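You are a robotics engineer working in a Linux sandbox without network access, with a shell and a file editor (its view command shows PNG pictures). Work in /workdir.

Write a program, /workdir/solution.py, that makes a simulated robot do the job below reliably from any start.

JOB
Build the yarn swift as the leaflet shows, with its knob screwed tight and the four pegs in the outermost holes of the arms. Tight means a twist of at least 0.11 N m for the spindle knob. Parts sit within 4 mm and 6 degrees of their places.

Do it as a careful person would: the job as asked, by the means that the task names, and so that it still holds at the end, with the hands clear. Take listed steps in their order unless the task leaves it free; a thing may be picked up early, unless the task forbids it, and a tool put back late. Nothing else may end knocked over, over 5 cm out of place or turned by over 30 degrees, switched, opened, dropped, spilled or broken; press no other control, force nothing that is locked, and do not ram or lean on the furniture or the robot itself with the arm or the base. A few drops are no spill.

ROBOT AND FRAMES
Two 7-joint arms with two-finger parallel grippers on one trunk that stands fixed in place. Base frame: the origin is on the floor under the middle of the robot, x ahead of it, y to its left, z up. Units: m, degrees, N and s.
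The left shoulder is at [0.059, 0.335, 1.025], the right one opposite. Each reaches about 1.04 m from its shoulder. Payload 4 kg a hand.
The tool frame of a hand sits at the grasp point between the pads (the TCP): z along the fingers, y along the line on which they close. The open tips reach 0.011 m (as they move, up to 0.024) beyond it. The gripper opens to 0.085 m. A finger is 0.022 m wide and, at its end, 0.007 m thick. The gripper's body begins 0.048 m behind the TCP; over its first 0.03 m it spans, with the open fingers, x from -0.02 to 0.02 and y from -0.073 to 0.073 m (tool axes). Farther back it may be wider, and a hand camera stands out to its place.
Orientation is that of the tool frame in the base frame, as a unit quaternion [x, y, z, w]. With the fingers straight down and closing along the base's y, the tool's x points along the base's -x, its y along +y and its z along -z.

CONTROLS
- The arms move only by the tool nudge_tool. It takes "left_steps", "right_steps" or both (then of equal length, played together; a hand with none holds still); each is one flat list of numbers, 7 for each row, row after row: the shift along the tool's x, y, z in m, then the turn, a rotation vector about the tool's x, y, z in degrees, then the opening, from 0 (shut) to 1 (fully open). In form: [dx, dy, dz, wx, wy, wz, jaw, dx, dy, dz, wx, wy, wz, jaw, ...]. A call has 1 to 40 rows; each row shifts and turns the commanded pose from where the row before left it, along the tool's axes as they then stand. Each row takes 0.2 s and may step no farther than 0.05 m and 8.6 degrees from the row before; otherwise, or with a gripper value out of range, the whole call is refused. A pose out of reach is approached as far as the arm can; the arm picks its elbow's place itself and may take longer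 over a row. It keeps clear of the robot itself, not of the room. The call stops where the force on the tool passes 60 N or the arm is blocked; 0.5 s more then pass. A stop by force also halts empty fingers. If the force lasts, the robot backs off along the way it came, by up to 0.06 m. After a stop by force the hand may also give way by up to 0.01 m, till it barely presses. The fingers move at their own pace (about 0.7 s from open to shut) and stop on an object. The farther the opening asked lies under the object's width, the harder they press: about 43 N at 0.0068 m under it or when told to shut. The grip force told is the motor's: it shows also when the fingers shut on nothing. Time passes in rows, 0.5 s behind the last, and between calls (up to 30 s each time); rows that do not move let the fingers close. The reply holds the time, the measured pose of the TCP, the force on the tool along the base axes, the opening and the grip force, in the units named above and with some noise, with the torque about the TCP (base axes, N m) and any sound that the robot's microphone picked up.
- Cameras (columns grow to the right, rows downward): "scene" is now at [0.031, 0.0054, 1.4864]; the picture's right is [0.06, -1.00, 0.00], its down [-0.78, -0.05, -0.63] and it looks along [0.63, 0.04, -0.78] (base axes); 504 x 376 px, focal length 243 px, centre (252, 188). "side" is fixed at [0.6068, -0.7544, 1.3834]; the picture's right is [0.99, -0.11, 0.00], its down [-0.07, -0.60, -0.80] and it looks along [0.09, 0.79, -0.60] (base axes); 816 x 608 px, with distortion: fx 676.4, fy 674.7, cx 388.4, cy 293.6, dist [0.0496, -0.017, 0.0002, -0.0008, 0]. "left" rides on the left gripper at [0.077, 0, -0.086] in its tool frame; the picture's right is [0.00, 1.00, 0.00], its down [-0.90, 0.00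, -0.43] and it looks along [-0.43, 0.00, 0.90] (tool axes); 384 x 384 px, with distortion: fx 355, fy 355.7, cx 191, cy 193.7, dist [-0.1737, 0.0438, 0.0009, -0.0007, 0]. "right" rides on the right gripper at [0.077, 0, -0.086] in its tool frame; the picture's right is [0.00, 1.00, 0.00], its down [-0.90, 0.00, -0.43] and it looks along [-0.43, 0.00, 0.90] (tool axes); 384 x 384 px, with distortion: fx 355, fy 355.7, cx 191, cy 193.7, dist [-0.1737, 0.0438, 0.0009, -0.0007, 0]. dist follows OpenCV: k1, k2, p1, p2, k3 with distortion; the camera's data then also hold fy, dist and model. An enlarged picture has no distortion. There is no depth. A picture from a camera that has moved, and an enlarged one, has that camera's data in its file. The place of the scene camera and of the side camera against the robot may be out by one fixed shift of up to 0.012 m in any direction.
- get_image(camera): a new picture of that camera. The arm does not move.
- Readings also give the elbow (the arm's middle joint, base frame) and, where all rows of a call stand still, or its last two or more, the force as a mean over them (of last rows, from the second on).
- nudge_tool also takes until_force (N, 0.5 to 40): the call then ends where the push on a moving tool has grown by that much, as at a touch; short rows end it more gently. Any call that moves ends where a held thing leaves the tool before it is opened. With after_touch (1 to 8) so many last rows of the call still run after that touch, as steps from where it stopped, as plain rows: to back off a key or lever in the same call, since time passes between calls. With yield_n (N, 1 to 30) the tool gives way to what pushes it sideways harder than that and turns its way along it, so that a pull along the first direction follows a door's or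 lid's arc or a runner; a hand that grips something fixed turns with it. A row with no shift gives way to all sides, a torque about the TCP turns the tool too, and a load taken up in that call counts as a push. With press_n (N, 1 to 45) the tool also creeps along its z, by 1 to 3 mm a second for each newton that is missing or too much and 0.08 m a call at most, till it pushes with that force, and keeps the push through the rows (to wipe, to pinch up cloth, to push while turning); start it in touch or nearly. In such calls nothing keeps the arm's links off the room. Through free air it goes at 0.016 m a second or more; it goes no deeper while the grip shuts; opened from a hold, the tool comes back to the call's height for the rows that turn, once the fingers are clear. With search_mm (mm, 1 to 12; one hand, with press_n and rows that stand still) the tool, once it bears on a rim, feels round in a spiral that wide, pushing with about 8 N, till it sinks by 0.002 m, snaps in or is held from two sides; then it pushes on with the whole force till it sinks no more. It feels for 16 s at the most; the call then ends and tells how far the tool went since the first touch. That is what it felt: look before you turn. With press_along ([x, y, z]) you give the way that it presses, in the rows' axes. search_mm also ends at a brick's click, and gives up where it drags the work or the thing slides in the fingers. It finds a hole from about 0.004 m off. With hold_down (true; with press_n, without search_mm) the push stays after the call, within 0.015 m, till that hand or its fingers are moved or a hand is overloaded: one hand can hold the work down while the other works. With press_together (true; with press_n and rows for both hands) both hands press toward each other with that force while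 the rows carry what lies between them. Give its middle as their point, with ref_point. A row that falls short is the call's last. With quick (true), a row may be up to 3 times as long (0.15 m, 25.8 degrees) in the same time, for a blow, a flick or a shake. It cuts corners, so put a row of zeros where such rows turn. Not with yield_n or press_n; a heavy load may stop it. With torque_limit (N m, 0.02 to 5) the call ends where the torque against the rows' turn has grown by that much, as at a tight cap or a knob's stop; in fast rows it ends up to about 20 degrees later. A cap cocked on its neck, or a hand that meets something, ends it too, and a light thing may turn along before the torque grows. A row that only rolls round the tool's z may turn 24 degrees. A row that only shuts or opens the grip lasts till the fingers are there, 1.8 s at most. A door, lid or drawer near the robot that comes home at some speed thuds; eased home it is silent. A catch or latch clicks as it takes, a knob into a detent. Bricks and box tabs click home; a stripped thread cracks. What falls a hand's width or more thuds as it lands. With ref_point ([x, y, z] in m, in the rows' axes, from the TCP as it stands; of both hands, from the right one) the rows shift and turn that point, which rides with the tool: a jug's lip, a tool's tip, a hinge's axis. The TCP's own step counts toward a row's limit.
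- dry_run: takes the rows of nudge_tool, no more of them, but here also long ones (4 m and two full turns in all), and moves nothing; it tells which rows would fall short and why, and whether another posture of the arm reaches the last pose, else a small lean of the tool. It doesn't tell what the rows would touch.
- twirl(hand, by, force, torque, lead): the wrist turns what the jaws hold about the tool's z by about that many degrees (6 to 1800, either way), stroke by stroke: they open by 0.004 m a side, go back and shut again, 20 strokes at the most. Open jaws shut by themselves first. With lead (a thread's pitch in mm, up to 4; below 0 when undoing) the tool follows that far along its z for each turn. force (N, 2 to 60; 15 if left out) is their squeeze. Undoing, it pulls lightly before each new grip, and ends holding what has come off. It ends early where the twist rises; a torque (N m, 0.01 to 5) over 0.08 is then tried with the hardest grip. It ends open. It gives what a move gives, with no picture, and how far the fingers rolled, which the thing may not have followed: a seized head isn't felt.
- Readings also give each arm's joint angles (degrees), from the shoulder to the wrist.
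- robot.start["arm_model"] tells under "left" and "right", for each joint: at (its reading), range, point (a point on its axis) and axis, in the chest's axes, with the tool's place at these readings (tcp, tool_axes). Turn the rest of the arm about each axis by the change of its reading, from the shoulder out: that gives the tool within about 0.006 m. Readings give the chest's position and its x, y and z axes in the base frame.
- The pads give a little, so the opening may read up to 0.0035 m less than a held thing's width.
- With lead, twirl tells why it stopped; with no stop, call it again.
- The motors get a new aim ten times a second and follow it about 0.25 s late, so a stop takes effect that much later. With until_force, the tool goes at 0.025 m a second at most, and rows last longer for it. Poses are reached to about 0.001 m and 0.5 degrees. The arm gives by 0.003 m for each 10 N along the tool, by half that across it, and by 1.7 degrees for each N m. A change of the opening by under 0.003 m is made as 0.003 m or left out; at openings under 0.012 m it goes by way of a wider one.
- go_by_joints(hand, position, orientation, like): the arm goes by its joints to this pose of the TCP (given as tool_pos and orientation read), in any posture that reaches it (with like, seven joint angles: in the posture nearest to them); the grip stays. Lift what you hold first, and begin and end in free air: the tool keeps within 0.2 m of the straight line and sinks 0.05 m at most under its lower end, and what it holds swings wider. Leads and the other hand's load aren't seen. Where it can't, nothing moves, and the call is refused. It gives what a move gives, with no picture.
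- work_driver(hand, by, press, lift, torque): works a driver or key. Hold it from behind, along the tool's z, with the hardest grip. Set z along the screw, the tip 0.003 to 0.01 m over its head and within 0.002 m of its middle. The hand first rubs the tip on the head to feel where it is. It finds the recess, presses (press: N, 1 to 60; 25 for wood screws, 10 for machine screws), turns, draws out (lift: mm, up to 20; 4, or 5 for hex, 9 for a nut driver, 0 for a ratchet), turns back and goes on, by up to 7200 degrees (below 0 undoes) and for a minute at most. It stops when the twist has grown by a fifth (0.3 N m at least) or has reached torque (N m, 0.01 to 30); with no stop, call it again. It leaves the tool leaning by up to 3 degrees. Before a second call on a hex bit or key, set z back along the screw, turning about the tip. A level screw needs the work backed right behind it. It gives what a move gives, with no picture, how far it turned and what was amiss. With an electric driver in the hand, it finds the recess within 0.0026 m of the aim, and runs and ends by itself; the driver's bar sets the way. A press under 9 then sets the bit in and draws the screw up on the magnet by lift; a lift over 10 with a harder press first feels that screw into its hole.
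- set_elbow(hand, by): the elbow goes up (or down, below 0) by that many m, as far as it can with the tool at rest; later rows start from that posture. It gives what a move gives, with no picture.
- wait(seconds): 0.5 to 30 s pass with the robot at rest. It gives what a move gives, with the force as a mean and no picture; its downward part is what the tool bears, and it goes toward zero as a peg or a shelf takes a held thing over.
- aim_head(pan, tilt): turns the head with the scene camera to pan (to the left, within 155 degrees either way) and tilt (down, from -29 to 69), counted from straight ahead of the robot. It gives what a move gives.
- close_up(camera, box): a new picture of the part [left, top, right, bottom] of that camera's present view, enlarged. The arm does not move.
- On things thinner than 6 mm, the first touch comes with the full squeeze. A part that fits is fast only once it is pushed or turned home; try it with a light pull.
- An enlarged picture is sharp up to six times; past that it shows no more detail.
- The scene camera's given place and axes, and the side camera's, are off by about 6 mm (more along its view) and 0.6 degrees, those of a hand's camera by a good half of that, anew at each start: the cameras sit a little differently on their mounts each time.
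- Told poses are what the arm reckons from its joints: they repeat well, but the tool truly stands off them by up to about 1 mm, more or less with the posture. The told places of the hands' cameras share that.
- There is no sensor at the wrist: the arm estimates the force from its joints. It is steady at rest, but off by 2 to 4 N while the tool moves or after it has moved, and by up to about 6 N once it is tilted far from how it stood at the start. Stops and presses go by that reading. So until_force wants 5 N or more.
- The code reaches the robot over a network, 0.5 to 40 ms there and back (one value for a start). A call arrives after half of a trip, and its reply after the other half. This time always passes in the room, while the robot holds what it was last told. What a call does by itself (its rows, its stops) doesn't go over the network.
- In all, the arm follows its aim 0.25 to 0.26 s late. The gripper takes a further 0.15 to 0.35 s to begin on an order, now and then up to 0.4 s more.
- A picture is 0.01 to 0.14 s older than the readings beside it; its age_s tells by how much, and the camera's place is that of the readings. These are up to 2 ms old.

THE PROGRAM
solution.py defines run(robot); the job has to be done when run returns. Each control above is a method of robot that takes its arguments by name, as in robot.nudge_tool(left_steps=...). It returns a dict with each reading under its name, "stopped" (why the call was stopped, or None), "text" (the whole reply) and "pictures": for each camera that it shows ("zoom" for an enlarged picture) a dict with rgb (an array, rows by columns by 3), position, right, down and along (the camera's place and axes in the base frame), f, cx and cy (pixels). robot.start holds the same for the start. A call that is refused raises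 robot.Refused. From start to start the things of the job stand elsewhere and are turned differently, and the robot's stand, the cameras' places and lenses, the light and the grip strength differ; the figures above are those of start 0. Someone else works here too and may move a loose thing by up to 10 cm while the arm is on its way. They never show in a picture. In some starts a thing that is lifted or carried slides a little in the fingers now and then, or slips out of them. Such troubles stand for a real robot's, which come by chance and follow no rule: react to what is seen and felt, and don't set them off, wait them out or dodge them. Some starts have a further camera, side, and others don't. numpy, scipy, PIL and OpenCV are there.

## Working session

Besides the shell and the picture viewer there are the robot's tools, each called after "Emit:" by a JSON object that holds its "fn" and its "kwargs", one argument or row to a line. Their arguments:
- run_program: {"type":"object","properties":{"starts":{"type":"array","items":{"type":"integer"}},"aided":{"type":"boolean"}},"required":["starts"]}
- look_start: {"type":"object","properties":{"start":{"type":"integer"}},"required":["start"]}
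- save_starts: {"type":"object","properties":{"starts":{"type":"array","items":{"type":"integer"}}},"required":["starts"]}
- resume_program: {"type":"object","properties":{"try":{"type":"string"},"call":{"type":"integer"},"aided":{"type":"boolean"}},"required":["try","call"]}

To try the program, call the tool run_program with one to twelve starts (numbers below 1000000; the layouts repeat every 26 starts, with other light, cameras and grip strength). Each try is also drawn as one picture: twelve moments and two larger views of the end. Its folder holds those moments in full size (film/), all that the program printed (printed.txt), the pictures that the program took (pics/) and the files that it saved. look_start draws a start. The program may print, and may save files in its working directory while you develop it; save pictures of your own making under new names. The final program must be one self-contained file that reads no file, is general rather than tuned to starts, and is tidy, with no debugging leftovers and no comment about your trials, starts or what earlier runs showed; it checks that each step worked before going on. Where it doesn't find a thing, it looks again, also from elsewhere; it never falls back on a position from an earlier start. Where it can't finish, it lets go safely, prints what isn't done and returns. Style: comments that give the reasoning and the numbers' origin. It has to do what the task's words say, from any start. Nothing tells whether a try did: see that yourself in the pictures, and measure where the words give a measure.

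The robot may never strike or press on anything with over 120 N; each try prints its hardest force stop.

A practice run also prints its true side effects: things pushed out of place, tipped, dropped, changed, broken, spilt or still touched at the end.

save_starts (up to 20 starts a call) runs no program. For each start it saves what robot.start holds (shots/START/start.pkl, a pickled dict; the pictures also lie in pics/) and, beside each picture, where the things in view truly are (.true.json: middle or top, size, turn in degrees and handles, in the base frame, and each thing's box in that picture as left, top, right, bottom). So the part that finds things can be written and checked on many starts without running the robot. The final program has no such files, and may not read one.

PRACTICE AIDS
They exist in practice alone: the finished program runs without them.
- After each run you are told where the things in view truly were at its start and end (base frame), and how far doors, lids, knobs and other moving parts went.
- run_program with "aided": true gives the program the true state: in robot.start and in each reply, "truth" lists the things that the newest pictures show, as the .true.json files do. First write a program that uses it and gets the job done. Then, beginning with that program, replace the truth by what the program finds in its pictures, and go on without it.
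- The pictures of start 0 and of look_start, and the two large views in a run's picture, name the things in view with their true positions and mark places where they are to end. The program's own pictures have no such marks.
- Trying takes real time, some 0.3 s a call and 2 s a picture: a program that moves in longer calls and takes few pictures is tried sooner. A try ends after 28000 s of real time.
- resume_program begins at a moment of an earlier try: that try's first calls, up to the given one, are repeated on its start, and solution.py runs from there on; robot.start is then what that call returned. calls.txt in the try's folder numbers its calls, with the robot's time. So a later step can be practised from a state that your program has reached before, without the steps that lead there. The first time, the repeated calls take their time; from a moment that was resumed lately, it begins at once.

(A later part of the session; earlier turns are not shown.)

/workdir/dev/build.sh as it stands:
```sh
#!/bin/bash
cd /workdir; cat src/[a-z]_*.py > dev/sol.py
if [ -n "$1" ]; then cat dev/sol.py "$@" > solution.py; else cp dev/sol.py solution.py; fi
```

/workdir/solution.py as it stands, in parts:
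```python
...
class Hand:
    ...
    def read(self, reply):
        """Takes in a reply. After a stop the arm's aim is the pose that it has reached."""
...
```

Emit:
{"fn": "resume_program", "kwargs": {
  "try": "065_start83",
  "call": 539
}}

```text
start 83: the program ran to its end; ended at 886 s after 8 calls; force stops 0; side effects: none; picture: runs/066_start83/film.png
truly, at the start (base frame, m): spindle foot middle [0.687, 0.002, 0.789], turned 155.0 degrees; cross foot middle [0.695, 0.218, 0.758], turned 2.0 degrees; spindle spacer middle [0.542, -0.243, 0.755], turned 178.0 degrees; nylon washer middle [0.735, -0.335, 0.757], turned -90.0 degrees; nylon washer middle [0.795, -0.335, 0.757], turned -90.0 degrees; swift arm middle [0.693, 0.286, 0.755], turned 2.0 degrees; swift arm middle [0.691, 0.352, 0.755], turned 2.0 degrees; yarn peg middle [0.615, -0.255, 0.792], turned -90.0 degrees; yarn peg middle [0.672, -0.255, 0.792], turned -90.0 degrees; yarn peg middle [0.729, -0.255, 0.792], turned -90.0 degrees; yarn peg middle [0.786, -0.255, 0.792], turned -90.0 degrees; spindle knob middle [0.543, -0.338, 0.751], turned -88.0 degrees; peg board middle [0.7, -0.295, 0.751], turned -90.0 degrees; arm board middle [0.693, 0.286, 0.743], turned -88.0 degrees
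truly, at the end (base frame, m): spindle foot middle [0.634, -0.028, 0.789], turned -90.0 degrees; cross foot middle [0.634, -0.028, 0.752], turned -1.0 degrees; spindle spacer middle [0.634, -0.029, 0.779], turned 177.0 degrees; nylon washer middle [0.635, -0.028, 0.797], turned -106.0 degrees; nylon washer middle [0.634, -0.028, 0.821], turned -105.0 degrees; swift arm middle [0.634, -0.029, 0.809], turned -45.0 degrees; swift arm middle [0.634, -0.029, 0.809], turned 45.0 degrees; yarn peg middle [0.8, 0.08, 0.748], turned -78.0 degrees; yarn peg middle [0.672, -0.255, 0.792], turned -90.0 degrees; yarn peg middle [0.729, -0.255, 0.792], turned -90.0 degrees; yarn peg middle [0.786, -0.255, 0.792], turned -90.0 degrees; spindle knob middle [0.634, -0.028, 0.836], turned -86.0 degrees; arm board middle [0.693, 0.286, 0.743], turned -88.0 degrees; peg board middle [0.7, -0.295, 0.751], turned -90.0 degrees
[0.7363 0.0774 0.9127] inf [ 33.2  73.9  17.4   2.8 -12.8  88.8 -16.7] [-1.36610155e-02 -1.44881124e-05  2.91258724e-02]
[-1.36610155e-02 -1.44881124e-05  2.91258724e-02] 1.0
trouble the right hand fell short of its aim [0.734  0.0759 0.9323]
[(array([ 0.672, -0.255,  0.799]), np.float64(0.0)), (array([ 0.729, -0.255,  0.799]), np.float64(0.0)), (array([ 0.786, -0.255,  0.799]), np.float64(0.0))]
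```

```bash
cd /workdir && dev/build.sh && rm -rf dev/src_v12 && cp -r src dev/src_v12 && awk 'length>110{print FILENAME": "FNR}' solution.py; python3 -c "import ast;ast.parse(open('solution.py').read())"; grep -c 'def run' solution.py; diff <(cat dev/src_v10/[a-f]_*.py) solution.py | grep -c '^[<>]'
```

```text
1
89
```

Emit:
{"fn": "run_program", "kwargs": {
  "starts": [83,98,99,100,101,102,103,104,105,106,107,108]
}}

```text
start 83: the program ran to its end; ended at 1255 s after 815 calls; force stops 0; side effects: none; picture: runs/067_start83/film.png
truly, at the start (base frame, m): spindle foot middle [0.687, 0.002, 0.789], turned 155.0 degrees; cross foot middle [0.695, 0.218, 0.758], turned 2.0 degrees; spindle spacer middle [0.542, -0.243, 0.755], turned 178.0 degrees; nylon washer middle [0.735, -0.335, 0.757], turned -90.0 degrees; nylon washer middle [0.795, -0.335, 0.757], turned -90.0 degrees; swift arm middle [0.693, 0.286, 0.755], turned 2.0 degrees; swift arm middle [0.691, 0.352, 0.755], turned 2.0 degrees; yarn peg middle [0.615, -0.255, 0.792], turned -90.0 degrees; yarn peg middle [0.672, -0.255, 0.792], turned -90.0 degrees; yarn peg middle [0.729, -0.255, 0.792], turned -90.0 degrees; yarn peg middle [0.786, -0.255, 0.792], turned -90.0 degrees; spindle knob middle [0.543, -0.338, 0.751], turned -88.0 degrees; peg board middle [0.7, -0.295, 0.751], turned -90.0 degrees; arm board middle [0.693, 0.286, 0.743], turned -88.0 degrees
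truly, at the end (base frame, m): spindle foot middle [0.635, -0.027, 0.789], turned -89.0 degrees; cross foot middle [0.635, -0.027, 0.752], turned 0.0 degrees; spindle spacer middle [0.636, -0.027, 0.779], turned -169.0 degrees; nylon washer middle [0.636, -0.027, 0.797], turned -79.0 degrees; nylon washer middle [0.636, -0.027, 0.821], turned -110.0 degrees; swift arm middle [0.635, -0.027, 0.809], turned -45.0 degrees; swift arm middle [0.635, -0.027, 0.809], turned 46.0 degrees; yarn peg middle [0.528, -0.139, 0.847], turned -31.0 degrees; yarn peg middle [0.526, 0.083, 0.848], turned 135.0 degrees; yarn peg middle [0.743, 0.084, 0.849], turned 45.0 degrees; yarn peg middle [0.744, -0.137, 0.848], turned -45.0 degrees; spindle knob middle [0.635, -0.027, 0.836], turned -83.0 degrees; arm board middle [0.693, 0.286, 0.743], turned -88.0 degrees; peg board middle [0.7, -0.295, 0.751], turned -90.0 degrees
The swift is built.

start 98: the program ran to its end; ended at 1357 s after 913 calls; force stops 0; side effects: none; picture: runs/067_start98/film.png
truly, at the start (base frame, m): spindle foot middle [0.706, -0.007, 0.789], turned 98.0 degrees; cross foot middle [0.705, 0.182, 0.758], turned 0.0 degrees; spindle spacer middle [0.609, -0.356, 0.761], turned -107.0 degrees; nylon washer middle [0.735, -0.385, 0.757], turned -90.0 degrees; nylon washer middle [0.795, -0.385, 0.757], turned -90.0 degrees; swift arm middle [0.705, 0.25, 0.755], turned 0.0 degrees; swift arm middle [0.705, 0.316, 0.755], turned 0.0 degrees; yarn peg middle [0.615, -0.305, 0.792], turned -90.0 degrees; yarn peg middle [0.672, -0.305, 0.792], turned -90.0 degrees; yarn peg middle [0.729, -0.305, 0.792], turned -90.0 degrees; yarn peg middle [0.786, -0.305, 0.792], turned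 -90.0 degrees; spindle knob middle [0.552, -0.285, 0.751], turned 10.0 degrees; arm board middle [0.705, 0.25, 0.743], turned -90.0 degrees; peg board middle [0.7, -0.345, 0.751], turned -90.0 degrees
truly, at the end (base frame, m): spindle foot middle [0.634, -0.03, 0.789], turned 89.0 degrees; cross foot middle [0.634, -0.03, 0.752], turned -2.0 degrees; spindle spacer middle [0.634, -0.031, 0.779], turned -142.0 degrees; nylon washer middle [0.634, -0.031, 0.797], turned -82.0 degrees; nylon washer middle [0.634, -0.03, 0.821], turned -108.0 degrees; swift arm middle [0.633, -0.03, 0.809], turned -48.0 degrees; swift arm middle [0.633, -0.03, 0.809], turned 43.0 degrees; yarn peg middle [0.52, -0.137, 0.847], turned -30.0 degrees; yarn peg middle [0.53, 0.085, 0.848], turned 134.0 degrees; yarn peg middle [0.746, 0.076, 0.849], turned 42.0 degrees; yarn peg middle [0.736, -0.145, 0.848], turned -45.0 degrees; spindle knob middle [0.634, -0.03, 0.836], turned 11.0 degrees; peg board middle [0.7, -0.345, 0.751], turned -90.0 degrees; arm board middle [0.705, 0.25, 0.743], turned -90.0 degrees
arm: it slipped out of the fingers
arm: it slipped out of the fingers
The swift is built.

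start 99: the program ran to its end; ended at 1274 s after 817 calls; force stops 0; side effects: none; picture: runs/067_start99/film.png
truly, at the start (base frame, m): spindle foot middle [0.73, 0.071, 0.789], turned 130.0 degrees; cross foot middle [0.701, 0.278, 0.758], turned -2.0 degrees; spindle spacer middle [0.562, -0.22, 0.758], turned 71.0 degrees; nylon washer middle [0.735, -0.285, 0.757], turned -90.0 degrees; nylon washer middle [0.795, -0.285, 0.757], turned -90.0 degrees; swift arm middle [0.754, 0.339, 0.755], turned -177.0 degrees; swift arm middle [0.705, 0.412, 0.755], turned -2.0 degrees; yarn peg middle [0.615, -0.205, 0.792], turned -90.0 degrees; yarn peg middle [0.672, -0.205, 0.792], turned -90.0 degrees; yarn peg middle [0.729, -0.205, 0.792], turned -90.0 degrees; yarn peg middle [0.786, -0.205, 0.792], turned -90.0 degrees; spindle knob middle [0.678, -0.265, 0.757], turned 114.0 degrees; peg board middle [0.7, -0.245, 0.751], turned -90.0 degrees; arm board middle [0.703, 0.346, 0.743], turned -92.0 degrees
truly, at the end (base frame, m): spindle foot middle [0.632, -0.004, 0.789], turned 89.0 degrees; cross foot middle [0.632, -0.004, 0.752], turned 0.0 degrees; spindle spacer middle [0.632, -0.003, 0.779], turned 75.0 degrees; nylon washer middle [0.632, -0.003, 0.797], turned -75.0 degrees; nylon washer middle [0.632, -0.004, 0.821], turned -111.0 degrees; swift arm middle [0.632, -0.005, 0.809], turned 132.0 degrees; swift arm middle [0.632, -0.005, 0.809], turned 44.0 degrees; yarn peg middle [0.519, -0.113, 0.847], turned -32.0 degrees; yarn peg middle [0.527, 0.11, 0.848], turned 134.0 degrees; yarn peg middle [0.743, 0.103, 0.849], turned 44.0 degrees; yarn peg middle [0.737, -0.119, 0.848], turned -45.0 degrees; spindle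 knob middle [0.632, -0.004, 0.836], turned 72.0 degrees; arm board middle [0.703, 0.346, 0.743], turned -92.0 degrees; peg board middle [0.7, -0.245, 0.751], turned -90.0 degrees
The swift is built.

start 100: the program ran to its end; ended at 2060 s after 1349 calls; force stops 0; side effects: none; picture: runs/067_start100/film.png
truly, at the start (base frame, m): spindle foot middle [0.683, -0.05, 0.789], turned -93.0 degrees; cross foot middle [0.702, 0.233, 0.758], turned 1.0 degrees; spindle spacer middle [0.61, -0.335, 0.761], turned -90.0 degrees; nylon washer middle [0.735, -0.335, 0.757], turned -90.0 degrees; nylon washer middle [0.795, -0.335, 0.757], turned -90.0 degrees; swift arm middle [0.701, 0.301, 0.755], turned 1.0 degrees; swift arm middle [0.7, 0.367, 0.755], turned 1.0 degrees; yarn peg middle [0.615, -0.255, 0.792], turned -90.0 degrees; yarn peg middle [0.672, -0.255, 0.792], turned -90.0 degrees; yarn peg middle [0.729, -0.255, 0.792], turned -90.0 degrees; yarn peg middle [0.786, -0.255, 0.792], turned -90.0 degrees; spindle knob middle [0.533, -0.266, 0.751], turned 88.0 degrees; arm board middle [0.701, 0.301, 0.743], turned -89.0 degrees
truly, at the end (base frame, m): spindle foot middle [0.633, -0.03, 0.789], turned -89.0 degrees; cross foot middle [0.633, -0.03, 0.752], turned 1.0 degrees; spindle spacer middle [0.632, -0.031, 0.779], turned -83.0 degrees; nylon washer middle [0.632, -0.031, 0.797], turned -83.0 degrees; nylon washer middle [0.633, -0.031, 0.821], turned 52.0 degrees; swift arm middle [0.633, -0.03, 0.809], turned 127.0 degrees; swift arm middle [0.633, -0.03, 0.809], turned -142.0 degrees; yarn peg middle [0.755, 0.066, 0.847], turned 98.0 degrees; yarn peg middle [0.898, -0.063, 0.748], turned -3.0 degrees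; yarn peg middle [0.512, -0.127, 0.849], turned 82.0 degrees; yarn peg middle [0.54, 0.094, 0.848], turned -157.0 degrees; spindle knob middle [0.633, -0.03, 0.836], turned 89.0 degrees; arm board middle [0.701, 0.301, 0.743], turned -89.0 degrees; peg board middle [0.7, -0.295, 0.751], turned -90.0 degrees
peg: it is nowhere to be seen
peg: it is nowhere to be seen
peg: it is nowhere to be seen
peg: it is nowhere to be seen
Gave up at: peg. Not built in: 1 x peg.

start 101: the program ran to its end; ended at 2237 s after 1595 calls; force stops 0; side effects: none; picture: runs/067_start101/film.png
truly, at the start (base frame, m): spindle foot middle [0.708, 0.074, 0.789], turned 20.0 degrees; cross foot middle [0.673, 0.211, 0.758], turned -5.0 degrees; spindle spacer middle [0.543, -0.309, 0.755], turned -6.0 degrees; nylon washer middle [0.735, -0.335, 0.757], turned -90.0 degrees; nylon washer middle [0.795, -0.335, 0.757], turned -90.0 degrees; swift arm middle [0.705, 0.297, 0.755], turned 4.0 degrees; swift arm middle [0.701, 0.363, 0.755], turned 4.0 degrees; yarn peg middle [0.615, -0.255, 0.792], turned -90.0 degrees; yarn peg middle [0.672, -0.255, 0.792], turned -90.0 degrees; yarn peg middle [0.729, -0.255, 0.792], turned -90.0 degrees; yarn peg middle [0.786, -0.255, 0.792], turned -90.0 degrees; spindle knob middle [0.686, -0.314, 0.757], turned 59.0 degrees; arm board middle [0.705, 0.297, 0.743], turned -86.0 degrees; peg board middle [0.7, -0.295, 0.751], turned -90.0 degrees
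truly, at the end (base frame, m): spindle foot middle [0.632, -0.03, 0.789], turned 91.0 degrees; cross foot middle [0.632, -0.03, 0.752], turned 0.0 degrees; spindle spacer middle [0.632, -0.03, 0.779], turned 0.0 degrees; nylon washer middle [0.632, -0.03, 0.797], turned -90.0 degrees; nylon washer middle [0.632, -0.031, 0.821], turned -107.0 degrees; swift arm middle [0.632, -0.031, 0.809], turned -45.0 degrees; swift arm middle [0.632, -0.031, 0.809], turned 46.0 degrees; yarn peg middle [0.524, -0.144, 0.847], turned -40.0 degrees; yarn peg middle [0.523, 0.079, 0.848], turned 135.0 degrees; yarn peg middle [0.74, 0.08, 0.849], turned 45.0 degrees; yarn peg middle [0.786, -0.255, 0.792], turned -90.0 degrees; spindle knob middle [0.632, -0.03, 0.836], turned 17.0 degrees; peg board middle [0.7, -0.295, 0.751], turned -90.0 degrees; arm board middle [0.705, 0.297, 0.743], turned -86.0 degrees
peg: the fingers met something on their way down
peg: the fingers had no room to grip it
peg: the fingers had no room to grip it
peg: the fingers cannot get hold of it
peg: the fingers had no room to grip it
peg: the fingers had no room to grip it
peg: the fingers had no room to grip it
peg: the fingers cannot get hold of it
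peg: the fingers had no room to grip it
peg: the fingers had no room to grip it
peg: the fingers had no room to grip it
peg: the fingers cannot get hold of it
peg: the fingers had no room to grip it
peg: the fingers had no room to grip it
peg: the fingers had no room to grip it
peg: the fingers cannot get hold of it
peg: the fingers had no room to grip it
peg: the fingers had no room to grip it
peg: the fingers had no room to grip it
peg: the fingers cannot get hold of it
Gave up at: peg. Not built in: 1 x peg.

start 102: the program ran to its end; ended at 1284 s after 847 calls; force stops 0; side effects: none; picture: runs/067_start102/film.png
truly, at the start (base frame, m): spindle foot middle [0.689, 0.062, 0.789], turned 65.0 degrees; cross foot middle [0.699, 0.283, 0.758], turned 6.0 degrees; spindle spacer middle [0.61, -0.249, 0.761], turned 111.0 degrees; nylon washer middle [0.735, -0.285, 0.757], turned -90.0 degrees; nylon washer middle [0.795, -0.285, 0.757], turned -90.0 degrees; swift arm middle [0.691, 0.342, 0.755], turned -178.0 degrees; swift arm middle [0.685, 0.416, 0.755], turned 6.0 degrees; yarn peg middle [0.615, -0.205, 0.792], turned -90.0 degrees; yarn peg middle [0.672, -0.205, 0.792], turned -90.0 degrees; yarn peg middle [0.729, -0.205, 0.792], turned -90.0 degrees; yarn peg middle [0.786, -0.205, 0.792], turned -90.0 degrees; spindle knob middle [0.53, -0.194, 0.751], turned 99.0 degrees; arm board middle [0.692, 0.35, 0.743], turned -84.0 degrees; peg board middle [0.7, -0.245, 0.751], turned -90.0 degrees
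truly, at the end (base frame, m): spindle foot middle [0.635, -0.001, 0.789], turned 90.0 degrees; cross foot middle [0.635, -0.001, 0.752], turned 0.0 degrees; spindle spacer middle [0.635, -0.001, 0.779], turned 68.0 degrees; nylon washer middle [0.635, -0.001, 0.797], turned -82.0 degrees; nylon washer middle [0.634, 0.0, 0.821], turned -113.0 degrees; swift arm middle [0.634, -0.001, 0.809], turned 134.0 degrees; swift arm middle [0.634, -0.001, 0.809], turned 45.0 degrees; yarn peg middle [0.525, -0.112, 0.847], turned -30.0 degrees; yarn peg middle [0.526, 0.111, 0.848], turned 136.0 degrees; yarn peg middle [0.743, 0.11, 0.849], turned 45.0 degrees; yarn peg middle [0.741, -0.112, 0.848], turned -45.0 degrees; spindle knob middle [0.635, -0.001, 0.836], turned 84.0 degrees; arm board middle [0.692, 0.35, 0.743], turned -84.0 degrees; peg board middle [0.7, -0.245, 0.751], turned -90.0 degrees
The swift is built.

start 103: the program ran to its end; ended at 1258 s after 822 calls; force stops 0; side effects: none; picture: runs/067_start103/film.png
truly, at the start (base frame, m): spindle foot middle [0.714, -0.137, 0.789], turned -10.0 degrees; cross foot middle [0.688, 0.168, 0.758], turned 0.0 degrees; spindle spacer middle [0.532, -0.38, 0.755], turned -173.0 degrees; nylon washer middle [0.735, -0.385, 0.757], turned -90.0 degrees; nylon washer middle [0.795, -0.385, 0.757], turned -90.0 degrees; swift arm middle [0.688, 0.236, 0.755], turned 0.0 degrees; swift arm middle [0.689, 0.302, 0.755], turned 0.0 degrees; yarn peg middle [0.615, -0.305, 0.792], turned -90.0 degrees; yarn peg middle [0.672, -0.305, 0.792], turned -90.0 degrees; yarn peg middle [0.729, -0.305, 0.792], turned -90.0 degrees; yarn peg middle [0.786, -0.305, 0.792], turned -90.0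 degrees; spindle knob middle [0.607, -0.353, 0.757], turned 177.0 degrees; peg board middle [0.7, -0.345, 0.751], turned -90.0 degrees; arm board middle [0.688, 0.236, 0.743], turned -90.0 degrees
truly, at the end (base frame, m): spindle foot middle [0.643, -0.027, 0.789], turned 86.0 degrees; cross foot middle [0.643, -0.027, 0.752], turned -4.0 degrees; spindle spacer middle [0.643, -0.027, 0.779], turned 151.0 degrees; nylon washer middle [0.643, -0.027, 0.797], turned -89.0 degrees; nylon washer middle [0.643, -0.027, 0.821], turned -110.0 degrees; swift arm middle [0.643, -0.028, 0.809], turned -50.0 degrees; swift arm middle [0.643, -0.028, 0.809], turned 41.0 degrees; yarn peg middle [0.525, -0.13, 0.847], turned -46.0 degrees; yarn peg middle [0.544, 0.092, 0.848], turned 135.0 degrees; yarn peg middle [0.76, 0.074, 0.849], turned 43.0 degrees; yarn peg middle [0.742, -0.147, 0.848], turned -45.0 degrees; spindle knob middle [0.643, -0.027, 0.836], turned 117.0 degrees; peg board middle [0.7, -0.345, 0.751], turned -90.0 degrees; arm board middle [0.688, 0.236, 0.743], turned -90.0 degrees
The swift is built.

start 104: the program ran to its end; ended at 1253 s after 820 calls; force stops 0; side effects: none; picture: runs/067_start104/film.png
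truly, at the start (base frame, m): spindle foot middle [0.678, -0.037, 0.789], turned 156.0 degrees; cross foot middle [0.69, 0.225, 0.758], turned 1.0 degrees; spindle spacer middle [0.536, -0.324, 0.755], turned 141.0 degrees; nylon washer middle [0.735, -0.335, 0.757], turned -90.0 degrees; nylon washer middle [0.795, -0.335, 0.757], turned -90.0 degrees; swift arm middle [0.688, 0.293, 0.755], turned 1.0 degrees; swift arm middle [0.687, 0.359, 0.755], turned 1.0 degrees; yarn peg middle [0.615, -0.255, 0.792], turned -90.0 degrees; yarn peg middle [0.672, -0.255, 0.792], turned -90.0 degrees; yarn peg middle [0.729, -0.255, 0.792], turned -90.0 degrees; yarn peg middle [0.786, -0.255, 0.792], turned -90.0 degrees; spindle knob middle [0.672, -0.335, 0.757], turned 0.0 degrees; arm board middle [0.688, 0.293, 0.743], turned -89.0 degrees; peg board middle [0.7, -0.295, 0.751], turned -90.0 degrees
truly, at the end (base frame, m): spindle foot middle [0.634, -0.029, 0.789], turned -92.0 degrees; cross foot middle [0.634, -0.029, 0.752], turned -2.0 degrees; spindle spacer middle [0.633, -0.029, 0.779], turned 162.0 degrees; nylon washer middle [0.633, -0.029, 0.797], turned -78.0 degrees; nylon washer middle [0.634, -0.029, 0.821], turned -111.0 degrees; swift arm middle [0.634, -0.029, 0.809], turned -50.0 degrees; swift arm middle [0.634, -0.029, 0.809], turned 41.0 degrees; yarn peg middle [0.518, -0.133, 0.849], turned -30.0 degrees; yarn peg middle [0.535, 0.09, 0.848], turned 133.0 degrees; yarn peg middle [0.75, 0.073, 0.847], turned 42.0 degrees; yarn peg middle [0.734, -0.148, 0.848], turned -45.0 degrees; spindle knob middle [0.634, -0.029, 0.836], turned -15.0 degrees; arm board middle [0.688, 0.293, 0.743], turned -89.0 degrees; peg board middle [0.7,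 -0.295, 0.751], turned -90.0 degrees
The swift is built.

start 105: the program ran to its end; ended at 1306 s after 832 calls; force stops 0; side effects: none; picture: runs/067_start105/film.png
truly, at the start (base frame, m): spindle foot middle [0.683, 0.073, 0.789], turned -27.0 degrees; cross foot middle [0.692, 0.223, 0.758], turned -3.0 degrees; spindle spacer middle [0.535, -0.236, 0.755], turned -93.0 degrees; nylon washer middle [0.742, -0.338, 0.757], turned -91.0 degrees; nylon washer middle [0.802, -0.339, 0.757], turned -91.0 degrees; swift arm middle [0.695, 0.291, 0.755], turned -3.0 degrees; swift arm middle [0.699, 0.357, 0.755], turned -3.0 degrees; yarn peg middle [0.623, -0.257, 0.792], turned -91.0 degrees; yarn peg middle [0.68, -0.258, 0.792], turned -91.0 degrees; yarn peg middle [0.737, -0.258, 0.792], turned -91.0 degrees; yarn peg middle [0.794, -0.259, 0.792], turned -91.0 degrees; spindle knob middle [0.541, -0.328, 0.751], turned -79.0 degrees; arm board middle [0.695, 0.291, 0.743], turned -93.0 degrees; peg board middle [0.707, -0.298, 0.751], turned -91.0 degrees
truly, at the end (base frame, m): spindle foot middle [0.637, -0.024, 0.789], turned -88.0 degrees; cross foot middle [0.637, -0.024, 0.752], turned 2.0 degrees; spindle spacer middle [0.637, -0.024, 0.779], turned -83.0 degrees; nylon washer middle [0.637, -0.024, 0.797], turned -83.0 degrees; nylon washer middle [0.638, -0.024, 0.821], turned -113.0 degrees; swift arm middle [0.637, -0.025, 0.809], turned -45.0 degrees; swift arm middle [0.637, -0.025, 0.809], turned 47.0 degrees; yarn peg middle [0.531, -0.139, 0.847], turned -32.0 degrees; yarn peg middle [0.527, 0.084, 0.848], turned 134.0 degrees; yarn peg middle [0.743, 0.087, 0.849], turned 43.0 degrees; yarn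 peg middle [0.748, -0.134, 0.848], turned -46.0 degrees; spindle knob middle [0.637, -0.024, 0.836], turned -77.0 degrees; arm board middle [0.695, 0.291, 0.743], turned -93.0 degrees; peg board middle [0.707, -0.298, 0.751], turned -91.0 degrees
truly, parts that move: gift box front wall turns from 90 (shut) to 0 (open) degrees: -0 at the start, -0 to -0 on the way, -0 at the end
washer: it is not on its seat
The swift is built.

start 106: the program crashed; ended at 484 s after 344 calls; force stops 0; side effects: none; picture: runs/067_start106/film.png
truly, at the start (base frame, m): spindle foot middle [0.707, -0.089, 0.789], turned 108.0 degrees; cross foot middle [0.705, 0.182, 0.758], turned 0.0 degrees; spindle spacer middle [0.538, -0.291, 0.755], turned -19.0 degrees; nylon washer middle [0.735, -0.385, 0.757], turned -90.0 degrees; nylon washer middle [0.795, -0.385, 0.757], turned -90.0 degrees; swift arm middle [0.705, 0.25, 0.755], turned 0.0 degrees; swift arm middle [0.705, 0.316, 0.755], turned 0.0 degrees; yarn peg middle [0.615, -0.305, 0.792], turned -90.0 degrees; yarn peg middle [0.672, -0.305, 0.792], turned -90.0 degrees; yarn peg middle [0.729, -0.305, 0.792], turned -90.0 degrees; yarn peg middle [0.786, -0.305, 0.792], turned -90.0 degrees; spindle knob middle [0.672, -0.385, 0.757], turned 0.0 degrees; arm board middle [0.705, 0.25, 0.743], turned -90.0 degrees; peg board middle [0.7, -0.345, 0.751], turned -90.0 degrees
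truly, at the end (base frame, m): spindle foot middle [0.632, -0.025, 0.789], turned 90.0 degrees; cross foot middle [0.632, -0.025, 0.752], turned 0.0 degrees; spindle spacer middle [0.632, -0.025, 0.779], turned -18.0 degrees; nylon washer middle [0.632, -0.026, 0.797], turned -107.0 degrees; nylon washer middle [0.795, -0.385, 0.757], turned -90.0 degrees; swift arm middle [0.705, 0.25, 0.755], turned 0.0 degrees; swift arm middle [0.631, -0.025, 0.808], turned -46.0 degrees; yarn peg middle [0.615, -0.305, 0.792], turned -90.0 degrees; yarn peg middle [0.672, -0.305, 0.792], turned -90.0 degrees; yarn peg middle [0.729, -0.305, 0.792], turned -90.0 degrees; yarn peg middle [0.786, -0.305, 0.792], turned -90.0 degrees; spindle knob middle [0.672, -0.385, 0.757], turned 0.0 degrees; arm board middle [0.705, 0.25, 0.743], turned -90.0 degrees
arm: it is not on its seat
Traceback (most recent call last):
  File "solution.py", line 2035, in run
    builder.build()
    ~~~~~~~~~~~~~^^
  File "solution.py", line 2021, in build
    self.persist(layer[0].name, functools.partial(self.stack, *layer))
    ~~~~~~~~~~~~^^^^^^^^^^^^^^^^^^^^^^^^^^^^^^^^^^^^^^^^^^^^^^^^^^^^^^
  File "solution.py", line 1998, in persist
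    return step(attempt)
  File "solution.py", line 1914, in stack
    self.install(kind, seat, put, attempt)
    ~~~~~~~~~~~~^^^^^^^^^^^^^^^^^^^^^^^^^^
  File "solution.py", line 1850, in install
    part = stuck[0] if stuck else self.locate(kind, flipped, attempt // 2)
                                  ~~~~~~~~~~~^^^^^^^^^^^^^^^^^^^^^^^^^^^^^
  File "solution.py", line 1347, in locate
    self.survey([(x, y) for y in ys], kind)
    ~~~~~~~~~~~^^^^^^^^^^^^^^^^^^^^^^^^^^^^
  File "solution.py", line 1335, in survey
    self.table.take_stock(view, hand.look, sought)
    ~~~~~~~~~~~~~~~~~~~~~^^^^^^^^^^^^^^^^^^^^^^^^^
  File "solution.py", line 1006, in take_stock
    for bar in find_bars(view, choices, enlarge):
               ~~~~~~~~~^^^^^^^^^^^^^^^^^^^^^^^^
  File "solution.py", line 681, in find_bars
    fits = [refit([view, lap], Part(bar.kind, raised * Pose(0 * Z, turn(roll * X))), 0.004)
            ~~~~~^^^^^^^^^^^^^^^^^^^^^^^^^^^^^^^^^^^^^^^^^^^^^^^^^^^^^^^^^^^^^^^^^^^^^^^^^^
  File "solution.py", line 579, in refit
    return fit_part(views, part, shift, [tilt, tilt, 1.5])
  File "solution.py", line 572, in fit_part
    x, support = fit(views, model, scatter, lambda points, view: ~view.hidden(points, not held))
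                 ~~~^^^^^^^^^^^^^^^^^^^^^^^^^^^^^^^^^^^^^^^^^^^^^^^^^^^^^^^^^^^^^^^^^^^^^^^^^^^^
  File "solution.py", line 508, in fit
    moved = [view.project(model(u * scatter + step, view)[keep, :3]) - pixels
                          ~~~~~~~~~~~~~~~~~~~~~~~~~~~~~~~^^^^^^^^^^
IndexError: boolean index did not match indexed array along axis 0; size of axis is 604 but size of corresponding boolean axis is 620

start 107: the program ran to its end; ended at 1529 s after 1018 calls; force stops 0; side effects: none; picture: runs/067_start107/film.png
truly, at the start (base frame, m): spindle foot middle [0.704, 0.076, 0.789], turned -174.0 degrees; cross foot middle [0.697, 0.218, 0.758], turned -3.0 degrees; spindle spacer middle [0.544, -0.336, 0.755], turned -43.0 degrees; nylon washer middle [0.735, -0.335, 0.757], turned -90.0 degrees; nylon washer middle [0.795, -0.335, 0.757], turned -90.0 degrees; swift arm middle [0.701, 0.285, 0.755], turned -3.0 degrees; swift arm middle [0.705, 0.351, 0.755], turned -3.0 degrees; yarn peg middle [0.615, -0.255, 0.792], turned -90.0 degrees; yarn peg middle [0.672, -0.255, 0.792], turned -90.0 degrees; yarn peg middle [0.729, -0.255, 0.792], turned -90.0 degrees; yarn peg middle [0.786, -0.255, 0.792], turned -90.0 degrees; spindle knob middle [0.534, -0.259, 0.751], turned 159.0 degrees
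truly, at the end (base frame, m): spindle foot middle [0.636, -0.029, 0.789], turned -90.0 degrees; cross foot middle [0.636, -0.029, 0.752], turned -1.0 degrees; spindle spacer middle [0.636, -0.029, 0.779], turned -42.0 degrees; nylon washer middle [0.636, -0.03, 0.797], turned -102.0 degrees; nylon washer middle [0.635, -0.029, 0.821], turned -107.0 degrees; swift arm middle [0.635, -0.029, 0.809], turned -47.0 degrees; swift arm middle [0.635, -0.029, 0.809], turned 44.0 degrees; yarn peg middle [0.745, 0.079, 0.849], turned -16.0 degrees; yarn peg middle [0.524, -0.138, 0.847], turned 104.0 degrees; yarn peg middle [0.528, 0.084, 0.848], turned 135.0 degrees; yarn peg middle [0.741, -0.142, 0.848], turned -45.0 degrees; spindle knob middle [0.636, -0.029, 0.836], turned 160.0 degrees; peg board middle [0.699, -0.295, 0.751], turned -90.0 degrees; arm board middle [0.701, 0.285, 0.743], turned -93.0 degrees
peg: it slipped out of the fingers
peg: the fingers had no room to grip it
The swift is built.

start 108: the program ran to its end; ended at 1273 s after 819 calls; force stops 0; side effects: none; picture: runs/067_start108/film.png
truly, at the start (base frame, m): spindle foot middle [0.691, -0.011, 0.789], turned 120.0 degrees; cross foot middle [0.695, 0.236, 0.758], turned 1.0 degrees; spindle spacer middle [0.66, -0.32, 0.761], turned 98.0 degrees; nylon washer middle [0.735, -0.335, 0.757], turned -90.0 degrees; nylon washer middle [0.795, -0.335, 0.757], turned -90.0 degrees; swift arm middle [0.694, 0.304, 0.755], turned 1.0 degrees; swift arm middle [0.692, 0.37, 0.755], turned 1.0 degrees; yarn peg middle [0.615, -0.255, 0.792], turned -90.0 degrees; yarn peg middle [0.672, -0.255, 0.792], turned -90.0 degrees; yarn peg middle [0.729, -0.255,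 0.792], turned -90.0 degrees; yarn peg middle [0.786, -0.255, 0.792], turned -90.0 degrees; spindle knob middle [0.539, -0.286, 0.751], turned 77.0 degrees; peg board middle [0.7, -0.295, 0.751], turned -90.0 degrees
truly, at the end (base frame, m): spindle foot middle [0.634, -0.031, 0.789], turned 88.0 degrees; cross foot middle [0.634, -0.031, 0.752], turned -2.0 degrees; spindle spacer middle [0.635, -0.031, 0.779], turned 60.0 degrees; nylon washer middle [0.635, -0.031, 0.797], turned -90.0 degrees; nylon washer middle [0.634, -0.03, 0.821], turned -108.0 degrees; swift arm middle [0.634, -0.03, 0.809], turned -47.0 degrees; swift arm middle [0.634, -0.03, 0.809], turned 44.0 degrees; yarn peg middle [0.523, -0.138, 0.847], turned -31.0 degrees; yarn peg middle [0.528, 0.084, 0.848], turned 136.0 degrees; yarn peg middle [0.745, 0.077, 0.849], turned 46.0 degrees; yarn peg middle [0.739, -0.144, 0.848], turned -45.0 degrees; spindle knob middle [0.634, -0.031, 0.836], turned 75.0 degrees; arm board middle [0.694, 0.304, 0.743], turned -89.0 degrees; peg board middle [0.7, -0.295, 0.751], turned -90.0 degrees
The swift is built.
```

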